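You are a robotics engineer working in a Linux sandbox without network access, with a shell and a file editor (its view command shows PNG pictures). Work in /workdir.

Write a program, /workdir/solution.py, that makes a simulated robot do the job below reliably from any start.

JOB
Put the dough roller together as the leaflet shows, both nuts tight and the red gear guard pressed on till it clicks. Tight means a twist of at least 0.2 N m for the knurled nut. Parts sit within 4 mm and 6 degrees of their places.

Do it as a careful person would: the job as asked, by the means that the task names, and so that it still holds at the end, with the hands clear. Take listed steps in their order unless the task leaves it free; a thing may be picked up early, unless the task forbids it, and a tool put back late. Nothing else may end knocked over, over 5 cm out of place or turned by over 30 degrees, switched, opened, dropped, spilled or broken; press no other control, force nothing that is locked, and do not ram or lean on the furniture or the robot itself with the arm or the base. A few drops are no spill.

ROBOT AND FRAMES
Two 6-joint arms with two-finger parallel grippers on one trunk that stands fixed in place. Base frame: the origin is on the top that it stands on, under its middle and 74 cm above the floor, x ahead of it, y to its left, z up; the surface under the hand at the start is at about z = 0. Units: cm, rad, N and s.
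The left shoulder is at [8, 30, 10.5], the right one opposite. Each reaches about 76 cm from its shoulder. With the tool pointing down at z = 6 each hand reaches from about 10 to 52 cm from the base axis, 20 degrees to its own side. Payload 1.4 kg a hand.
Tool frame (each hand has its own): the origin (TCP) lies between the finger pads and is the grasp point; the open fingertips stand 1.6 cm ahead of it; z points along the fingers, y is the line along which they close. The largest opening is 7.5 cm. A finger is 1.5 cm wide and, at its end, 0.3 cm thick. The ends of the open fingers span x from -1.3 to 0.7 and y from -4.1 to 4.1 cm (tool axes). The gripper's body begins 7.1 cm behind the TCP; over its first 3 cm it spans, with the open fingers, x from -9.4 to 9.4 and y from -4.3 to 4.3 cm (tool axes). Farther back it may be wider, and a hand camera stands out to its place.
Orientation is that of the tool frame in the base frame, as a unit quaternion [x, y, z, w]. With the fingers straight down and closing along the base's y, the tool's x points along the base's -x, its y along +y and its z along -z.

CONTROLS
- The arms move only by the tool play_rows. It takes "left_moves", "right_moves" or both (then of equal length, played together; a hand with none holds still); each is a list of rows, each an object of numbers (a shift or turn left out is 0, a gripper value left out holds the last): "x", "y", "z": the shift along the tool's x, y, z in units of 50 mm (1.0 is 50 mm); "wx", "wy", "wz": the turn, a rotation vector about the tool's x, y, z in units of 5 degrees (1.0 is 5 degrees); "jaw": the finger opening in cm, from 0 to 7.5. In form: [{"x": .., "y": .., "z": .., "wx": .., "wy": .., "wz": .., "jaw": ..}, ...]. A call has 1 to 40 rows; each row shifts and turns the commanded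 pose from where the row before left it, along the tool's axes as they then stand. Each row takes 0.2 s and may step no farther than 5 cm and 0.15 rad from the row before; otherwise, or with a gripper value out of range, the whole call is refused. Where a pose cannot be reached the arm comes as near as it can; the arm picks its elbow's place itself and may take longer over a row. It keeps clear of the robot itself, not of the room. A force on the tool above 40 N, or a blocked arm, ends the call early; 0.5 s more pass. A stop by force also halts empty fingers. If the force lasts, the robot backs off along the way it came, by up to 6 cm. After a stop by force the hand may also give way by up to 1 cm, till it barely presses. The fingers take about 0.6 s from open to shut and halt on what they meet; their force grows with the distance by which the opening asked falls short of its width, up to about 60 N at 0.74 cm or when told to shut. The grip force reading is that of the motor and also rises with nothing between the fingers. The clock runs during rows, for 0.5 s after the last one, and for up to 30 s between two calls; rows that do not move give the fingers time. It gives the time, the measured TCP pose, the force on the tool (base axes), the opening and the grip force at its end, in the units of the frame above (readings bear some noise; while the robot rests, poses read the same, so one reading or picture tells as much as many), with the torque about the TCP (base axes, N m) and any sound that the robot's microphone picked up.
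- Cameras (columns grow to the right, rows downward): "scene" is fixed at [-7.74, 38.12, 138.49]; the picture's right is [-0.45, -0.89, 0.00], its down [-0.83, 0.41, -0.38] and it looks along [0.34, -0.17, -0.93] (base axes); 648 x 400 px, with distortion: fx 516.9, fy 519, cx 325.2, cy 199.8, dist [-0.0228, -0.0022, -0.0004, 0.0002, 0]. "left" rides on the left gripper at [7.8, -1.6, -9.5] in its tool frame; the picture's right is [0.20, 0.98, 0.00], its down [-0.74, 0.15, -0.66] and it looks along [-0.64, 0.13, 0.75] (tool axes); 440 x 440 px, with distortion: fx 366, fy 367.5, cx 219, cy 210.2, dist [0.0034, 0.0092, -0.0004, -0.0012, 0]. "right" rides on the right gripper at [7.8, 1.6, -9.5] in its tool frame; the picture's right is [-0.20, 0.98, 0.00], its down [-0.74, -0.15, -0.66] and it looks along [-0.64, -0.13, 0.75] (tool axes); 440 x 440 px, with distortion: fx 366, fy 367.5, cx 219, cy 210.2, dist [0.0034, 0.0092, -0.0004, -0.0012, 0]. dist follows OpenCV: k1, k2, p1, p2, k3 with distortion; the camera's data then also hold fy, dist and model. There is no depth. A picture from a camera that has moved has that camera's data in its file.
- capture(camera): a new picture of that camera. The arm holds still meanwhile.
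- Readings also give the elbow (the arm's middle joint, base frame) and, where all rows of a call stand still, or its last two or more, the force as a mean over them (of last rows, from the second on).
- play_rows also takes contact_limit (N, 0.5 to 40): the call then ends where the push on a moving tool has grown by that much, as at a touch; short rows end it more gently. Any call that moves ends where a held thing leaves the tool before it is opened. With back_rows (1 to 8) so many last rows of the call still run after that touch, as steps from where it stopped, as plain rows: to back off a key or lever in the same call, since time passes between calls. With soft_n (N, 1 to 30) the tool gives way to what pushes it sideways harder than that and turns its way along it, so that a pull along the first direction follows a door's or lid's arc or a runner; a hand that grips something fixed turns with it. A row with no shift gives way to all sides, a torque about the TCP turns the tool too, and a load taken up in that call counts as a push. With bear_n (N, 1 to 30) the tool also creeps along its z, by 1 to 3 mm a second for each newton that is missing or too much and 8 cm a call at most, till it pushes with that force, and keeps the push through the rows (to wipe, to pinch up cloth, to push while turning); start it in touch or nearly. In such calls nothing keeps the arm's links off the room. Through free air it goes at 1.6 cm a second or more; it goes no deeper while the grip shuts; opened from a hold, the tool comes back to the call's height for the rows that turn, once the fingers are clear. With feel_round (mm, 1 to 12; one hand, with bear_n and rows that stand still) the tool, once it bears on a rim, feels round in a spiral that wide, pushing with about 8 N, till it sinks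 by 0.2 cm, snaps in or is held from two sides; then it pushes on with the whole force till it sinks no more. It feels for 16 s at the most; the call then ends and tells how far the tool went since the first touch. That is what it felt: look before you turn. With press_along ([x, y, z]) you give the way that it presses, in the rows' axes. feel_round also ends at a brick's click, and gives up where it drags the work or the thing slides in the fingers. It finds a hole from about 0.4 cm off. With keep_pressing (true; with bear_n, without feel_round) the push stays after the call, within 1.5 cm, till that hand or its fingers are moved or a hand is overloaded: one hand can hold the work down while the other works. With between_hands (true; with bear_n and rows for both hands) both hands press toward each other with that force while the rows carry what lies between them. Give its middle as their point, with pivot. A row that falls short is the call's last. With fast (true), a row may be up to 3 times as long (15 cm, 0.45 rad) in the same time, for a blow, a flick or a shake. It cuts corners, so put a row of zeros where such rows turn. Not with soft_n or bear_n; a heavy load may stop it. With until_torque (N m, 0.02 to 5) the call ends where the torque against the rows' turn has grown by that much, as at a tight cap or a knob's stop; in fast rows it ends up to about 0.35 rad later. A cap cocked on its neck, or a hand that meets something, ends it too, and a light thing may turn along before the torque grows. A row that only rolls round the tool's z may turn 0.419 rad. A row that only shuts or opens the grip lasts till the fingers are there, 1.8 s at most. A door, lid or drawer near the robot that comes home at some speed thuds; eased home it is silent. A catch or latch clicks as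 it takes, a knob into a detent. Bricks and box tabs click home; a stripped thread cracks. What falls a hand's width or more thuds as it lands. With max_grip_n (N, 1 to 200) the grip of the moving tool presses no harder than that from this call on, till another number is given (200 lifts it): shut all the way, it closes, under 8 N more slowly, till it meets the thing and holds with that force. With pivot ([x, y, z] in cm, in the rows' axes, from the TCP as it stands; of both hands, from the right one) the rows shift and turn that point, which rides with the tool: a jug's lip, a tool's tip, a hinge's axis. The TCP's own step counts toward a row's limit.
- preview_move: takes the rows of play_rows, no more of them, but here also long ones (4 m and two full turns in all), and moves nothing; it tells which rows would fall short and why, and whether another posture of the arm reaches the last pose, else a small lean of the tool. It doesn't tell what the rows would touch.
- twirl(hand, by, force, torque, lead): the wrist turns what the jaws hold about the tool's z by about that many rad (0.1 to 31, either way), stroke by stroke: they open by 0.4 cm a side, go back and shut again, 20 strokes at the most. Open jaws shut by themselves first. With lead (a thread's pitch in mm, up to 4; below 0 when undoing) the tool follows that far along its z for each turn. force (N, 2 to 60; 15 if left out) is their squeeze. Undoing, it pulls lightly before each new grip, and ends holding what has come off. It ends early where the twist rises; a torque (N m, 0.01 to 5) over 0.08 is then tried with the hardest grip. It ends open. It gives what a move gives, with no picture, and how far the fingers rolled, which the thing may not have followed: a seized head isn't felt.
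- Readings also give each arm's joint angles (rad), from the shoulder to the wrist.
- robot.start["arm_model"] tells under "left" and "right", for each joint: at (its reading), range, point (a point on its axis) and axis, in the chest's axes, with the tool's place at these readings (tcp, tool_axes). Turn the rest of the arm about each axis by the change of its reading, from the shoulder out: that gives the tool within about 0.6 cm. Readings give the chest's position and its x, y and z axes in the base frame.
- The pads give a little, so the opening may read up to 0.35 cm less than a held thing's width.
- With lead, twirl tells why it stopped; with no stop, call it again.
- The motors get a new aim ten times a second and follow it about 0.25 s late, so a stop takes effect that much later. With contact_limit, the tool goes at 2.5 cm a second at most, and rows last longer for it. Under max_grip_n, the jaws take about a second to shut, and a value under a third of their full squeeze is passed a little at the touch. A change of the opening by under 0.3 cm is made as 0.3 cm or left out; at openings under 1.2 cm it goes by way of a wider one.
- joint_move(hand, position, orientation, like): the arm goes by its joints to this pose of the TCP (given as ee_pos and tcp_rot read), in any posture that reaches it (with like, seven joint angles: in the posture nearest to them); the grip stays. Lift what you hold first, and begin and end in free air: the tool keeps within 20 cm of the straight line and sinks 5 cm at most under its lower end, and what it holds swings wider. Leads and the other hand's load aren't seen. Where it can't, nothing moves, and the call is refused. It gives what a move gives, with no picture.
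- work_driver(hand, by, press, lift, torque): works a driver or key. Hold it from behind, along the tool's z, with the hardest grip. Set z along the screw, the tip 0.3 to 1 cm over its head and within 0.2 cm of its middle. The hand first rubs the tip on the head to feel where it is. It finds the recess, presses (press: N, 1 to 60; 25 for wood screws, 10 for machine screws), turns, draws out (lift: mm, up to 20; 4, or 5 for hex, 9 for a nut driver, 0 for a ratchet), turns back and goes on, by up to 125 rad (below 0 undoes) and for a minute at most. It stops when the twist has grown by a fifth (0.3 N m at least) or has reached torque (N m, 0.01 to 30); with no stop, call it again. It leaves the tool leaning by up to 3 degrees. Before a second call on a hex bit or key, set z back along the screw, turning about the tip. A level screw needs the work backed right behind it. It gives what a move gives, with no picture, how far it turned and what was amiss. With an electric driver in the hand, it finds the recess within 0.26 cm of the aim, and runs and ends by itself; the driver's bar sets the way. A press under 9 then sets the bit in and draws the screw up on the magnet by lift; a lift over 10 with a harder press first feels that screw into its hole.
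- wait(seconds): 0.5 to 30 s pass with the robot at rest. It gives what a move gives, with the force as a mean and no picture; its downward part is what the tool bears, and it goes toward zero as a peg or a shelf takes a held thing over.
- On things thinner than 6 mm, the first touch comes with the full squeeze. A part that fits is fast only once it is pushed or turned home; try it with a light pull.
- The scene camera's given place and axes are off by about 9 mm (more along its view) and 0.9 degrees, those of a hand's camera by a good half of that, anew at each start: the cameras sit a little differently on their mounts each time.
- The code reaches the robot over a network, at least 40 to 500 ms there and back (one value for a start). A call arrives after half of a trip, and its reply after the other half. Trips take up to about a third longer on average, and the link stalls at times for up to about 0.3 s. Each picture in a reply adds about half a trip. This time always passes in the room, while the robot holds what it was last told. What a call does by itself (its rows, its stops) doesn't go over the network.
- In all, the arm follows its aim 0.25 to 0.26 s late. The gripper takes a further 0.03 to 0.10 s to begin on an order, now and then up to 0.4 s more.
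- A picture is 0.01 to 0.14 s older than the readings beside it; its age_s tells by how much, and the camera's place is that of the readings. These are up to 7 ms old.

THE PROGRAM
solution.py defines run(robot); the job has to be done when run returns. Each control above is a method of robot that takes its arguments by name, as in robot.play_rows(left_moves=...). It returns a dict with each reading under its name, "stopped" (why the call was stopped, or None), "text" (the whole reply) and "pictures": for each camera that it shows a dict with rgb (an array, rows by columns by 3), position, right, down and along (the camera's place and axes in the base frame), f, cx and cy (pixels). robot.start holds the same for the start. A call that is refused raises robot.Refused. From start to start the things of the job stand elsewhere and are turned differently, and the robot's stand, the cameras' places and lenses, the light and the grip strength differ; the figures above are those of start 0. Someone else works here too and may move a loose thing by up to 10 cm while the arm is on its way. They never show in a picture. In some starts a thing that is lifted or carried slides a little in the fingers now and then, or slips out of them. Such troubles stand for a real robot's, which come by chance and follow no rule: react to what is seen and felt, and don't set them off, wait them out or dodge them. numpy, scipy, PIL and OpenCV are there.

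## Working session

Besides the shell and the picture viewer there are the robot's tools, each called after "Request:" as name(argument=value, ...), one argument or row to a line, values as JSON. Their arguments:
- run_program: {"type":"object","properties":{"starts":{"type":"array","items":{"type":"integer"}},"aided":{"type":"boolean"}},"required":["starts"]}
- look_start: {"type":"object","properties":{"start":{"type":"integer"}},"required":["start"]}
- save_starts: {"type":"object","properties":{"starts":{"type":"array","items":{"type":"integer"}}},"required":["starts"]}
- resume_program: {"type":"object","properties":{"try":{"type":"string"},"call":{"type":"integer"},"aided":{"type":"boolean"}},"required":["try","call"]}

Start 0 reads:
time: 0.0
left_ee_pos: [39.9, 29.63, 10.86]
left_tcp_rot: [0.0, 1.0, -0.003, -0.006]
left_contact_force: [-0.1, 0.2, 0.3]
left_wrist_torque: [0.0, -0.01, -0.03]
left_opening: 7.49
left_grasp_force: 0.1
left_joint angles: [0.007, 0.447, 0.0, 1.344, 1.363, 1.564, 0.007]
left_elbow: [19.39, 29.91, 34.3]
right_ee_pos: [39.84, -29.63, 11.9]
right_tcp_rot: [0.001, 1.0, 0.003, -0.017]
right_contact_force: [0.3, 0.0, -0.3]
right_wrist_torque: [0.01, 0.03, -0.01]
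right_opening: 7.49
right_grasp_force: 0.1
right_joint angles: [0.007, 0.464, 0.0, 1.281, 1.429, 1.566, 0.007]
right_elbow: [19.8, -29.91, 34.09]
chest position: [0.01, -0.0, 10.49]
chest axes: [[1.0, 0.0, 0.0], [0.0, 1.0, 0.0], [0.0, 0.0, 1.0]]
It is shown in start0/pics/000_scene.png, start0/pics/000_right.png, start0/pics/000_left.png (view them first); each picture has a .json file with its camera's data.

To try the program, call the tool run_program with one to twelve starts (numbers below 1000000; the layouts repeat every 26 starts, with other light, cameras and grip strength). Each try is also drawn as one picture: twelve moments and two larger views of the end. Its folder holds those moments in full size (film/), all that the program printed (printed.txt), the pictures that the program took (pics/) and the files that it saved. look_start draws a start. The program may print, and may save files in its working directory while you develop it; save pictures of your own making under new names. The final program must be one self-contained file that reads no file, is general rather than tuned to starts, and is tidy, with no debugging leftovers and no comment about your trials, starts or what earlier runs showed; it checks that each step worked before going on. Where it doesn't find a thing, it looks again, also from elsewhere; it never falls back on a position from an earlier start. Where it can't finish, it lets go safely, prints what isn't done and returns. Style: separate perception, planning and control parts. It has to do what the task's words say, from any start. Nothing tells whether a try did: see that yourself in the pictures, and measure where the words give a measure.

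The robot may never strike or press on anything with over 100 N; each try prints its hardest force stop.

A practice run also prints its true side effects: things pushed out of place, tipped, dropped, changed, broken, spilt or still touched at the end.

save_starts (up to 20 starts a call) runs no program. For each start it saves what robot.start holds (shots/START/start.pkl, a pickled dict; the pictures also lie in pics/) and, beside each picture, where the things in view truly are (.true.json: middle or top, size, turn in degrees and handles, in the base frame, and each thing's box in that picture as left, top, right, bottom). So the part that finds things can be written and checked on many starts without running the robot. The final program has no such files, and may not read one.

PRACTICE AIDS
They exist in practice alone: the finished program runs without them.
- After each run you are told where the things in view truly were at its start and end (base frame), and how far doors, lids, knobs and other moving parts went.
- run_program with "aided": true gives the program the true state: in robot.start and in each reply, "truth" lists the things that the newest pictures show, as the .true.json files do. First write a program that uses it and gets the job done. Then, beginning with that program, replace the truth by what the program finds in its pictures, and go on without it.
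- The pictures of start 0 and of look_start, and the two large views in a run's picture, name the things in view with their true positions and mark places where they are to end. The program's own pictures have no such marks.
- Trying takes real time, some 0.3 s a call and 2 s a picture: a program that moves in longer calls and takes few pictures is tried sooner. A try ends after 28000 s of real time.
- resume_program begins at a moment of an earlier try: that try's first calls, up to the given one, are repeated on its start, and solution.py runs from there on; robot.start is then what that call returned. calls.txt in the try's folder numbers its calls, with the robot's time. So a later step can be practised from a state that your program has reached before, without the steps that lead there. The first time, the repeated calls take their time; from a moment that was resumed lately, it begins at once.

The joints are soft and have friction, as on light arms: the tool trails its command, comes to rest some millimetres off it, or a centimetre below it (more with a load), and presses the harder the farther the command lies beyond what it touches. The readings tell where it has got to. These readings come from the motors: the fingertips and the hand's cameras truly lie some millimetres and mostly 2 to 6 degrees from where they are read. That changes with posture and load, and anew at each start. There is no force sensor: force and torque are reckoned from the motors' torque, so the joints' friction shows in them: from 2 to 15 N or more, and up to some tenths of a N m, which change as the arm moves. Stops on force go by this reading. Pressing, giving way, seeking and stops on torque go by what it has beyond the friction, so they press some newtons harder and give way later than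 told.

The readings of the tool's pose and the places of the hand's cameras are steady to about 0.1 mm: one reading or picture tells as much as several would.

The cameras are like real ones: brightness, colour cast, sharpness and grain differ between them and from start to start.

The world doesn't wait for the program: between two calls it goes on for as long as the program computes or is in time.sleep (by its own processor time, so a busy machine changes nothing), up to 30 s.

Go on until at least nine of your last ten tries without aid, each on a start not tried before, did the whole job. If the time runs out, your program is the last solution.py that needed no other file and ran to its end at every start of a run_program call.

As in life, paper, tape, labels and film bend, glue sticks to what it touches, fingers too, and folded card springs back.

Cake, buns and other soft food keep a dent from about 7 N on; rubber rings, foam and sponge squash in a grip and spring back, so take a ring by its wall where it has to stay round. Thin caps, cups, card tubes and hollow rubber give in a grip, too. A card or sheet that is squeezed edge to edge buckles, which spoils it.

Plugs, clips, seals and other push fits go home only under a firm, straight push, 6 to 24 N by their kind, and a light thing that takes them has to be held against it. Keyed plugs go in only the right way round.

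```bash
cd /workdir; ls -laR . | head -50; cat start0/pics/*.json; nproc; free -g; python3 -V
```

```text
.:
total 16
drwxr-xr-x  4 agent agent 4096 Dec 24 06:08 .
drwxr-xr-x 22 root  root  4096 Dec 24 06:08 ..
drwxr-xr-x  2 agent agent 4096 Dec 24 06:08 pics
drwxr-xr-x  3 agent agent 4096 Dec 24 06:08 start0

./pics:
total 8
drwxr-xr-x 2 agent agent 4096 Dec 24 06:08 .
drwxr-xr-x 4 agent agent 4096 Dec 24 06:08 ..

./start0:
total 12
drwxr-xr-x 3 agent agent 4096 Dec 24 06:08 .
drwxr-xr-x 4 agent agent 4096 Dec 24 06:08 ..
drwxr-xr-x 2 agent agent 4096 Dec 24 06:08 pics

./start0/pics:
total 860
drwxr-xr-x 2 agent agent   4096 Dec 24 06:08 .
drwxr-xr-x 3 agent agent   4096 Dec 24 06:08 ..
-rw-r--r-- 1 agent agent    275 Jan  1  1970 000_left.json
-rw-r--r-- 1 agent agent 239364 Jan  1  1970 000_left.png
-rw-r--r-- 1 agent agent    276 Jan  1  1970 000_right.json
-rw-r--r-- 1 agent agent 257357 Jan  1  1970 000_right.png
-rw-r--r-- 1 agent agent    274 Jan  1  1970 000_scene.json
-rw-r--r-- 1 agent agent 360352 Jan  1  1970 000_scene.png
{"position": [32.24, 27.98, 20.44], "right": [-0.2034, 0.9791, -0.0034], "down": [0.7477, 0.1575, 0.6452], "along": [0.6321, 0.1287, -0.7641], "f": 366.0, "cx": 219.0, "cy": 210.2, "fy": 367.5, "dist": [0.0034, 0.0092, -0.0004, -0.0012, 0], "model": "radial", "age_s": 0.023}{"position": [32.37, -28.04, 21.64], "right": [0.2033, 0.9791, -0.0014], "down": [0.7603, -0.1569, 0.6305], "along": [0.617, -0.1293, -0.7762], "f": 366.0, "cx": 219.0, "cy": 210.2, "fy": 367.5, "dist": [0.0034, 0.0092, -0.0004, -0.0012, 0], "model": "radial", "age_s": 0.034}{"position": [-7.74, 38.12, 138.49], "right": [-0.448, -0.894, 0.0], "down": [-0.8277, 0.4147, -0.3781], "along": [0.338, -0.1694, -0.9258], "f": 516.9, "cx": 325.2, "cy": 199.8, "fy": 519.0, "dist":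 [-0.0228, -0.0022, -0.0004, 0.0002, 0], "model": "radial", "age_s": 0.028}2
               total        used        free      shared  buff/cache   available
Mem:               3           0           3           0           0           3
Swap:              0           0           0
Python 3.13.15
```

View /workdir/start0/pics/000_scene.png

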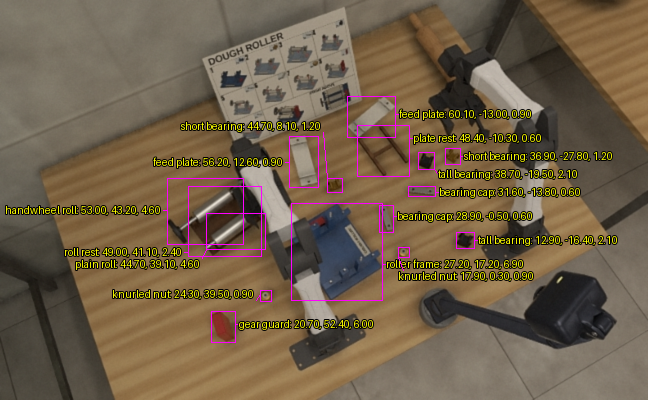

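View /workdir/start0/pics/000_left.png

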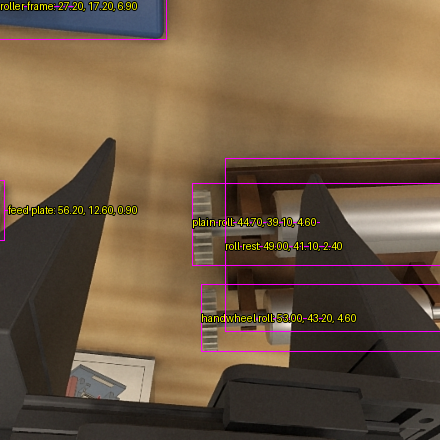

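View /workdir/start0/pics/000_right.png

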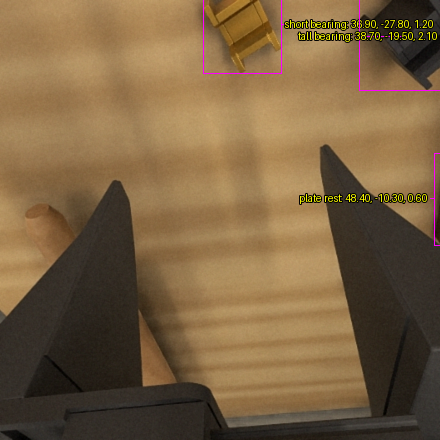

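Request:
save_starts(
  starts=[0,1,2,3,4,5,6,7,8,9,10,11,12,13,14,15,16,17,18,19],
)

```text
shots/0: start.pkl, pics/000_scene.true.json, pics/000_right.true.json, pics/000_left.true.json
shots/1: start.pkl, pics/000_scene.true.json, pics/000_right.true.json, pics/000_left.true.json
shots/2: start.pkl, pics/000_scene.true.json, pics/000_right.true.json, pics/000_left.true.json
shots/3: start.pkl, pics/000_scene.true.json, pics/000_right.true.json, pics/000_left.true.json
shots/4: start.pkl, pics/000_scene.true.json, pics/000_right.true.json, pics/000_left.true.json
shots/5: start.pkl, pics/000_scene.true.json, pics/000_right.true.json, pics/000_left.true.json
shots/6: start.pkl, pics/000_scene.true.json, pics/000_right.true.json, pics/000_left.true.json
shots/7: start.pkl, pics/000_scene.true.json, pics/000_right.true.json, pics/000_left.true.json
shots/8: start.pkl, pics/000_scene.true.json, pics/000_right.true.json, pics/000_left.true.json
shots/9: start.pkl, pics/000_scene.true.json, pics/000_right.true.json, pics/000_left.true.json
shots/10: start.pkl, pics/000_scene.true.json, pics/000_right.true.json, pics/000_left.true.json
shots/11: start.pkl, pics/000_scene.true.json, pics/000_right.true.json, pics/000_left.true.json
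shots/12: start.pkl, pics/000_scene.true.json, pics/000_right.true.json, pics/000_left.true.json
shots/13: start.pkl, pics/000_scene.true.json, pics/000_right.true.json, pics/000_left.true.json
shots/14: start.pkl, pics/000_scene.true.json, pics/000_right.true.json, pics/000_left.true.json
shots/15: start.pkl, pics/000_scene.true.json, pics/000_right.true.json, pics/000_left.true.json
shots/16: start.pkl, pics/000_scene.true.json, pics/000_right.true.json, pics/000_left.true.json
shots/17: start.pkl, pics/000_scene.true.json, pics/000_right.true.json, pics/000_left.true.json
shots/18: start.pkl, pics/000_scene.true.json, pics/000_right.true.json, pics/000_left.true.json
shots/19: start.pkl, pics/000_scene.true.json, pics/000_right.true.json, pics/000_left.true.json
```

```bash
cd /workdir; ls -R shots | head -40; cat shots/0/pics/*scene.true.json
```

```text
shots:
0
1
10
11
12
13
14
15
16
17
18
19
2
3
4
5
6
7
8
9

shots/0:
pics
start.pkl

shots/0/pics:
000_left.json
000_left.png
000_left.true.json
000_right.json
000_right.png
000_right.true.json
000_scene.json
000_scene.png
000_scene.true.json

shots/1:
pics
start.pkl
{"time_s": 0.0, "things": [{"name": "roller frame", "centre": [27.2, 17.2, 6.9], "size": [22.5, 17.6, 13.8], "yaw": 6.0, "tilt": 0, "foot_top_z": [0.0, 13.8], "box": [291, 203, 382, 300]}, {"name": "short bearing", "centre": [44.7, 8.1, 1.2], "size": [2.4, 3.6, 2.4], "yaw": 172.0, "tilt": 0, "foot_top_z": [0.0, 2.4], "box": [327, 178, 342, 192]}, {"name": "tall bearing", "centre": [12.9, -16.4, 2.1], "size": [2.4, 3.6, 4.2], "yaw": 131.0, "tilt": 0, "foot_top_z": [0.0, 4.2], "box": [456, 232, 474, 248]}, {"name": "bearing cap", "centre": [31.6, -13.8, 0.6], "size": [1.8, 7.6, 1.2], "yaw": 146.0, "tilt": 0, "foot_top_z": [0.0, 1.2], "box": [408, 186, 435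, 196]}, {"name": "short bearing", "centre": [36.9, -27.8, 1.2], "size": [2.4, 3.6, 2.4], "yaw": 112.0, "tilt": 0, "foot_top_z": [0.0, 2.4], "box": [445, 148, 460, 164]}, {"name": "tall bearing", "centre": [38.7, -19.5, 2.1], "size": [2.4, 3.6, 4.2], "yaw": 130.0, "tilt": 0, "foot_top_z": [0.0, 4.2], "box": [418, 152, 434, 169]}, {"name": "bearing cap", "centre": [28.9, -0.5, 0.6], "size": [1.8, 7.6, 1.2], "yaw": 78.0, "tilt": 0, "foot_top_z": [0.0, 1.2], "box": [379, 205, 393, 232]}, {"name": "plain roll", "centre": [44.7, 39.1, 4.6], "size": [19.1, 4.1, 4.1], "yaw": -78.0, "tilt": 11, "foot_top_z": [2.2, 7.0], "box": [206, 213, 265, 249]}, {"name": "handwheel roll", "centre": [53.0, 43.2, 4.6], "size": [23.6, 8.0, 8.0], "yaw": -78.0, "tilt": 11, "foot_top_z": [-0.1, 9.3], "box": [167, 178, 243, 244]}, {"name": "feed plate", "centre": [60.1, -13.0, 0.9], "size": [16.0, 5.0, 1.8], "yaw": -74.0, "tilt": 0, "foot_top_z": [0.0, 1.8], "box": [347, 96, 395, 137]}, {"name": "feed plate", "centre": [56.2, 12.6, 0.9], "size": [16.0, 5.0, 1.8], "yaw": 168.0, "tilt": 0, "foot_top_z": [0.0, 1.8], "box": [289, 136, 318, 187]}, {"name": "knurled nut", "centre": [17.9, 0.3, 0.9], "size": [2.7, 2.7, 1.7], "yaw": -168.0, "tilt": 0, "foot_top_z": [0.0, 1.7], "box": [398, 247, 409, 257]}, {"name": "knurled nut", "centre": [24.3, 39.5, 0.9], "size": [2.7, 2.7, 1.7], "yaw": -46.0, "tilt": 0, "foot_top_z": [0.0, 1.7], "box": [260, 290, 271, 301]}, {"name": "gear guard", "centre": [20.7, 52.4, 6.0], "size": [2.5, 5.6, 11.9], "yaw": -96.0, "tilt": 0, "foot_top_z": [0.0, 11.9], "box": [211, 311, 235, 342]}, {"name": "roll rest", "centre": [49.0, 41.1, 2.4], "size": [17.0, 12.0, 4.8], "yaw": -78.0, "tilt": 0, "foot_top_z": [0.0, 4.8], "box": [188, 186, 261, 256]}, {"name": "plate rest", "centre":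 [48.4, -10.3, 0.6], "size": [9.0, 14.4, 1.2], "yaw": -85.0, "tilt": 0, "foot_top_z": [0.0, 1.2], "box": [357, 125, 409, 176]}]}
```

```bash
cd /workdir; python3 -c "
import pickle
s=pickle.load(open('shots/0/start.pkl','rb'))
for k,v in s.items():
    if k=='pictures':
        for c,p in v.items(): print(c,{a:(b if a!='rgb' else b.shape) for a,b in p.items()})
    else: print(k,repr(v))
"
python3 -c "
from PIL import Image
im=Image.open('shots/0/pics/000_scene.png'); im.resize((1944,1200),Image.LANCZOS).save('/tmp/a.png')
"; pip list 2>/dev/null
```

```text
stopped None
text 'time: 0.0\nleft_ee_pos: [39.9, 29.63, 10.86]\nleft_tcp_rot: [0.0, 1.0, -0.003, -0.006]\nleft_contact_force: [-0.1, 0.2, 0.3]\nleft_wrist_torque: [0.0, -0.01, -0.03]\nleft_opening: 7.49\nleft_grasp_force: 0.1\nleft_joint angles: [0.007, 0.447, 0.0, 1.344, 1.363, 1.564, 0.007]\nleft_elbow: [19.39, 29.91, 34.3]\nright_ee_pos: [39.84, -29.63, 11.9]\nright_tcp_rot: [0.001, 1.0, 0.003, -0.017]\nright_contact_force: [0.3, 0.0, -0.3]\nright_wrist_torque: [0.01, 0.03, -0.01]\nright_opening: 7.49\nright_grasp_force: 0.1\nright_joint angles: [0.007, 0.464, 0.0, 1.281, 1.429, 1.566, 0.007]\nright_elbow: [19.8, -29.91, 34.09]\nchest position: [0.01, -0.0, 10.49]\nchest axes: [[1.0, 0.0, 0.0], [0.0, 1.0, 0.0], [0.0, 0.0, 1.0]]'
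time 0.0
left_ee_pos [39.9, 29.63, 10.86]
left_tcp_rot [0.0, 1.0, -0.003, -0.006]
left_contact_force [-0.1, 0.2, 0.3]
left_wrist_torque [0.0, -0.01, -0.03]
left_opening 7.49
left_grasp_force 0.1
left_joint angles [0.007, 0.447, 0.0, 1.344, 1.363, 1.564, 0.007]
left_elbow [19.39, 29.91, 34.3]
right_ee_pos [39.84, -29.63, 11.9]
right_tcp_rot [0.001, 1.0, 0.003, -0.017]
right_contact_force [0.3, 0.0, -0.3]
right_wrist_torque [0.01, 0.03, -0.01]
right_opening 7.49
right_grasp_force 0.1
right_joint angles [0.007, 0.464, 0.0, 1.281, 1.429, 1.566, 0.007]
right_elbow [19.8, -29.91, 34.09]
chest position [0.01, -0.0, 10.49]
chest axes [[1.0, 0.0, 0.0], [0.0, 1.0, 0.0], [0.0, 0.0, 1.0]]
scene {'position': array([ -7.74,  38.12, 138.49]), 'right': array([-0.448, -0.894,  0.   ]), 'down': array([-0.8277,  0.4147, -0.3781]), 'along': array([ 0.338 , -0.1694, -0.9258]), 'f': 516.9, 'cx': 325.2, 'cy': 199.8, 'fy': 519.0, 'dist': array([-0.0228, -0.0022, -0.0004,  0.0002,  0.    ]), 'model': 'radial', 'age_s': 0.028, 'rgb': (400, 648, 3)}
right {'position': array([ 32.37, -28.04,  21.64]), 'right': array([ 0.2033,  0.9791, -0.0014]), 'down': array([ 0.7603, -0.1569,  0.6305]), 'along': array([ 0.617 , -0.1293, -0.7762]), 'f': 366.0, 'cx': 219.0, 'cy': 210.2, 'fy': 367.5, 'dist': array([ 0.0034,  0.0092, -0.0004, -0.0012,  0.    ]), 'model': 'radial', 'age_s': 0.034, 'rgb': (440, 440, 3)}
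left {'position': array([32.24, 27.98, 20.44]), 'right': array([-0.2034,  0.9791, -0.0034]), 'down': array([0.7477, 0.1575, 0.6452]), 'along': array([ 0.6321,  0.1287, -0.7641]), 'f': 366.0, 'cx': 219.0, 'cy': 210.2, 'fy': 367.5, 'dist': array([ 0.0034,  0.0092, -0.0004, -0.0012,  0.    ]), 'model': 'radial', 'age_s': 0.023, 'rgb': (440, 440, 3)}
arm_model {'left': {'at': [0.00681, 0.44628, 0.0, 1.34443, 1.36397, 1.56451, 0.00698], 'range': [[-2.58309, 3.01942], [-1.53589, 2.05949], [0.0, 0.0], [0.03491, 3.05433], [-1.53589, 1.53589], [0.03491, 3.10669], [-2.05949, 2.05949]], 'point': [[6.0, 30.0, -4.09], [8.0, 29.98, 0.0], [8.0, 29.98, 0.0], [19.39, 29.91, 23.82], [44.61, 29.73, 24.33], [48.47, 29.71, 16.88], [44.47, 29.71, 13.4]], 'axis': [[0.0, 0.0, -1.0], [0.0069, 1.0, 0.0], [0.0, 0.0, 0.0], [0.0069, 1.0, 0.0], [0.0069, 1.0, 0.0], [0.9999, -0.0069, -0.013], [0.0131, 0.0062, 0.9999]], 'slides': [False, False, False, False, False, False, False], 'tcp': [39.9, 29.63, 0.36], 'tool_axes': [[-0.9999, -0.0001, 0.0131], [-0.0002, 1.0, -0.0062], [-0.0131, -0.0062, -0.9999]]}, 'right': {'at': [0.00663, 0.46478, 0.0, 1.28037, 1.4289, 1.56504, 0.00768], 'range': [[-2.58309, 3.01942], [-1.53589, 2.05949], [0.0, 0.0], [0.03491, 3.05433], [-1.53589, 1.53589], [0.03491, 3.10669], [-2.05949, 2.05949]], 'point': [[6.0, -30.0, -4.09], [8.0, -29.98, 0.0], [8.0, -29.98, 0.0], [19.83, -29.9, 23.6], [45.0, -29.74, 25.26], [48.71, -29.71, 17.74], [44.65, -29.72, 14.34]], 'axis': [[0.0, 0.0, 1.0], [-0.0067, 1.0, 0.0], [0.0, 0.0, 0.0], [-0.0067, 1.0, 0.0], [-0.0067, 1.0, 0.0], [-0.9995, -0.0067, 0.0324], [-0.0324, 0.0056, -0.9995]], 'slides': [False, False, False, False, False, False, False], 'tcp': [39.83, -29.64, 1.39], 'tool_axes': [[-0.9995, 0.0009, 0.0324], [0.0011, 1.0, 0.0056], [-0.0324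, 0.0056, -0.9995]]}}
```

View /tmp/a.png

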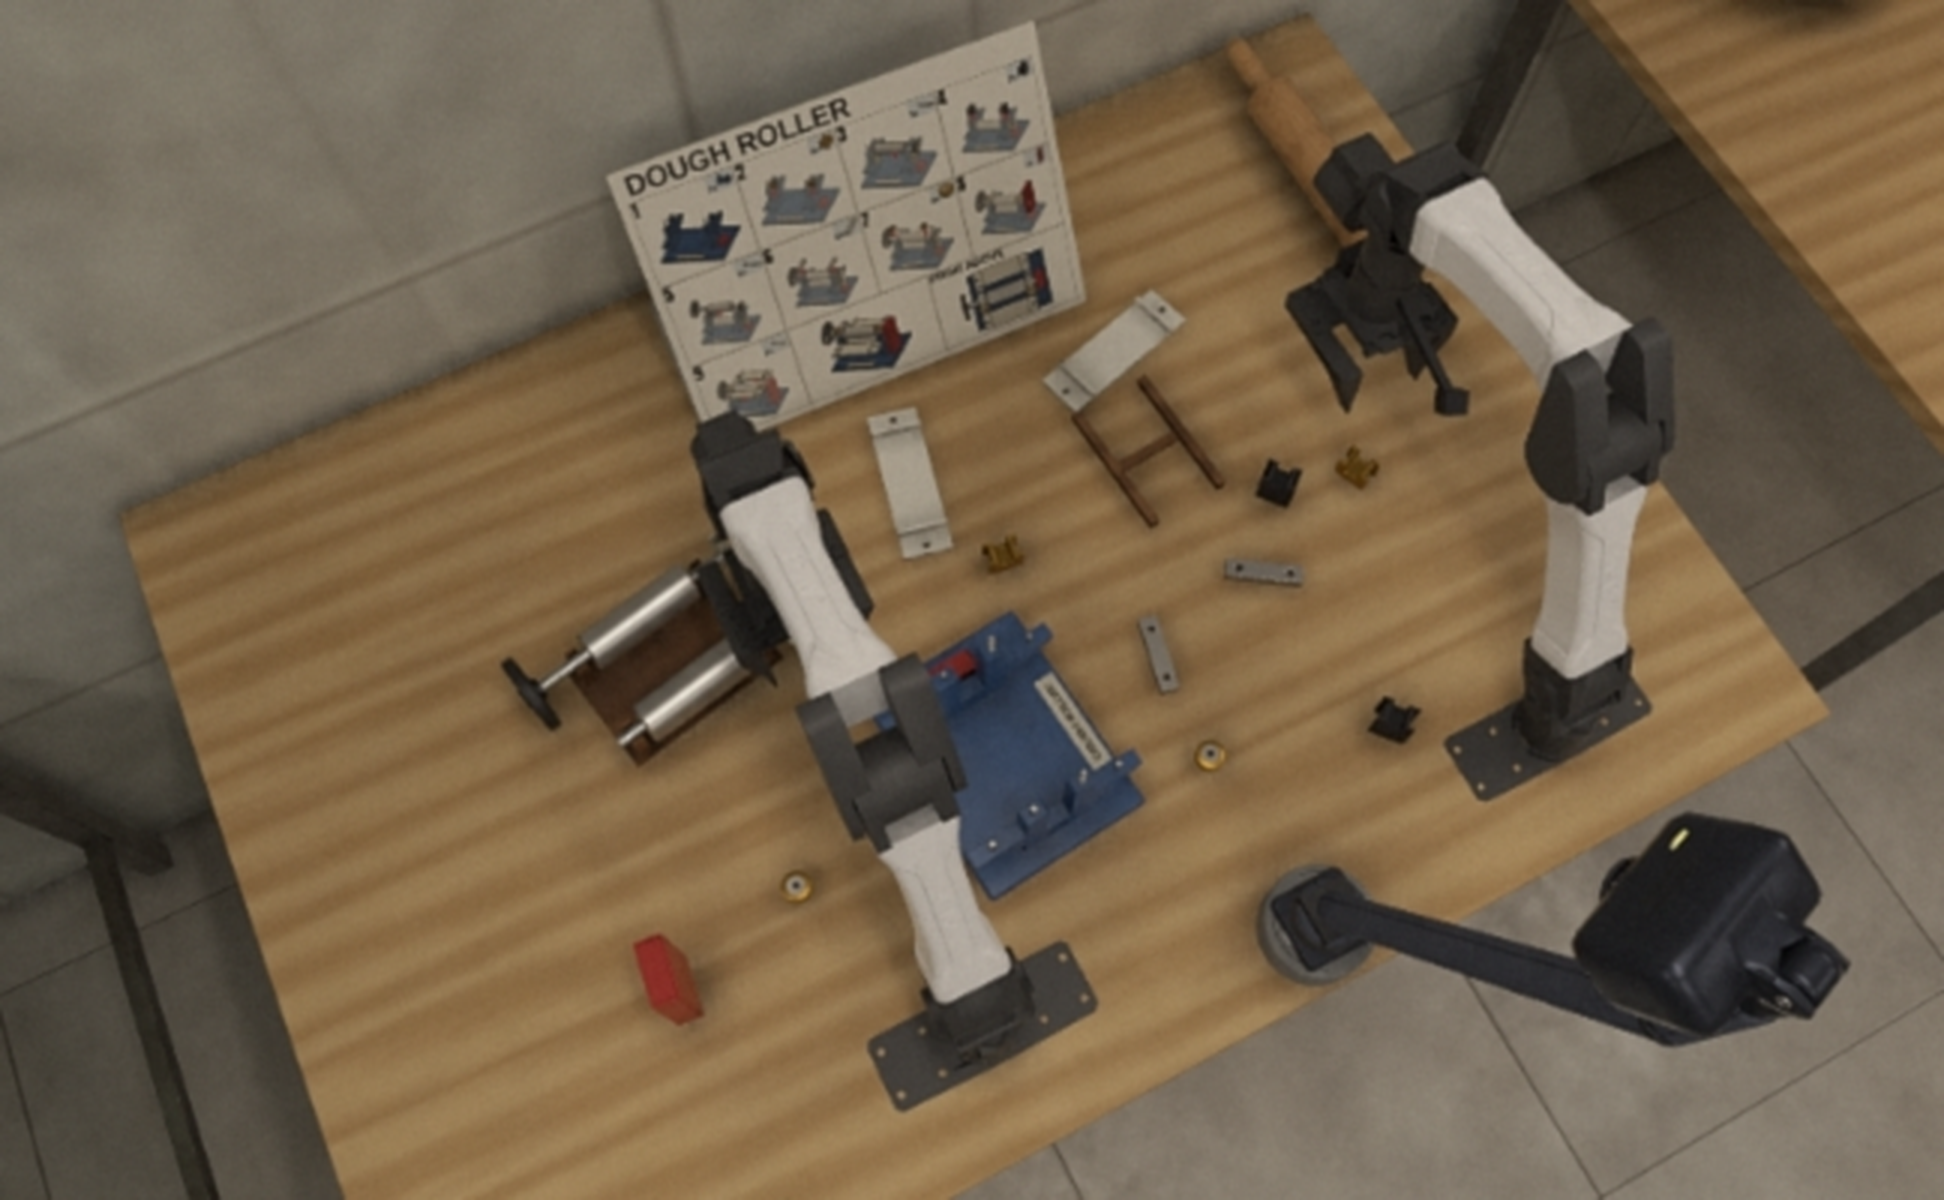

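Request:
save_starts(
  starts=[20,21,22,23,24,25,26,27,28,29,30,31,32,33,34,35,36,37,38,39],
)

```text
shots/20: start.pkl, pics/000_scene.true.json, pics/000_right.true.json, pics/000_left.true.json
shots/21: start.pkl, pics/000_scene.true.json, pics/000_right.true.json, pics/000_left.true.json
shots/22: start.pkl, pics/000_scene.true.json, pics/000_right.true.json, pics/000_left.true.json
shots/23: start.pkl, pics/000_scene.true.json, pics/000_right.true.json, pics/000_left.true.json
shots/24: start.pkl, pics/000_scene.true.json, pics/000_right.true.json, pics/000_left.true.json
shots/25: start.pkl, pics/000_scene.true.json, pics/000_right.true.json, pics/000_left.true.json
shots/26: start.pkl, pics/000_scene.true.json, pics/000_right.true.json, pics/000_left.true.json
shots/27: start.pkl, pics/000_scene.true.json, pics/000_right.true.json, pics/000_left.true.json
shots/28: start.pkl, pics/000_scene.true.json, pics/000_right.true.json, pics/000_left.true.json
shots/29: start.pkl, pics/000_scene.true.json, pics/000_right.true.json, pics/000_left.true.json
shots/30: start.pkl, pics/000_scene.true.json, pics/000_right.true.json, pics/000_left.true.json
shots/31: start.pkl, pics/000_scene.true.json, pics/000_right.true.json, pics/000_left.true.json
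shots/32: start.pkl, pics/000_scene.true.json, pics/000_right.true.json, pics/000_left.true.json
shots/33: start.pkl, pics/000_scene.true.json, pics/000_right.true.json, pics/000_left.true.json
shots/34: start.pkl, pics/000_scene.true.json, pics/000_right.true.json, pics/000_left.true.json
shots/35: start.pkl, pics/000_scene.true.json, pics/000_right.true.json, pics/000_left.true.json
shots/36: start.pkl, pics/000_scene.true.json, pics/000_right.true.json, pics/000_left.true.json
shots/37: start.pkl, pics/000_scene.true.json, pics/000_right.true.json, pics/000_left.true.json
shots/38: start.pkl, pics/000_scene.true.json, pics/000_right.true.json, pics/000_left.true.json
shots/39: start.pkl, pics/000_scene.true.json, pics/000_right.true.json, pics/000_left.true.json
```

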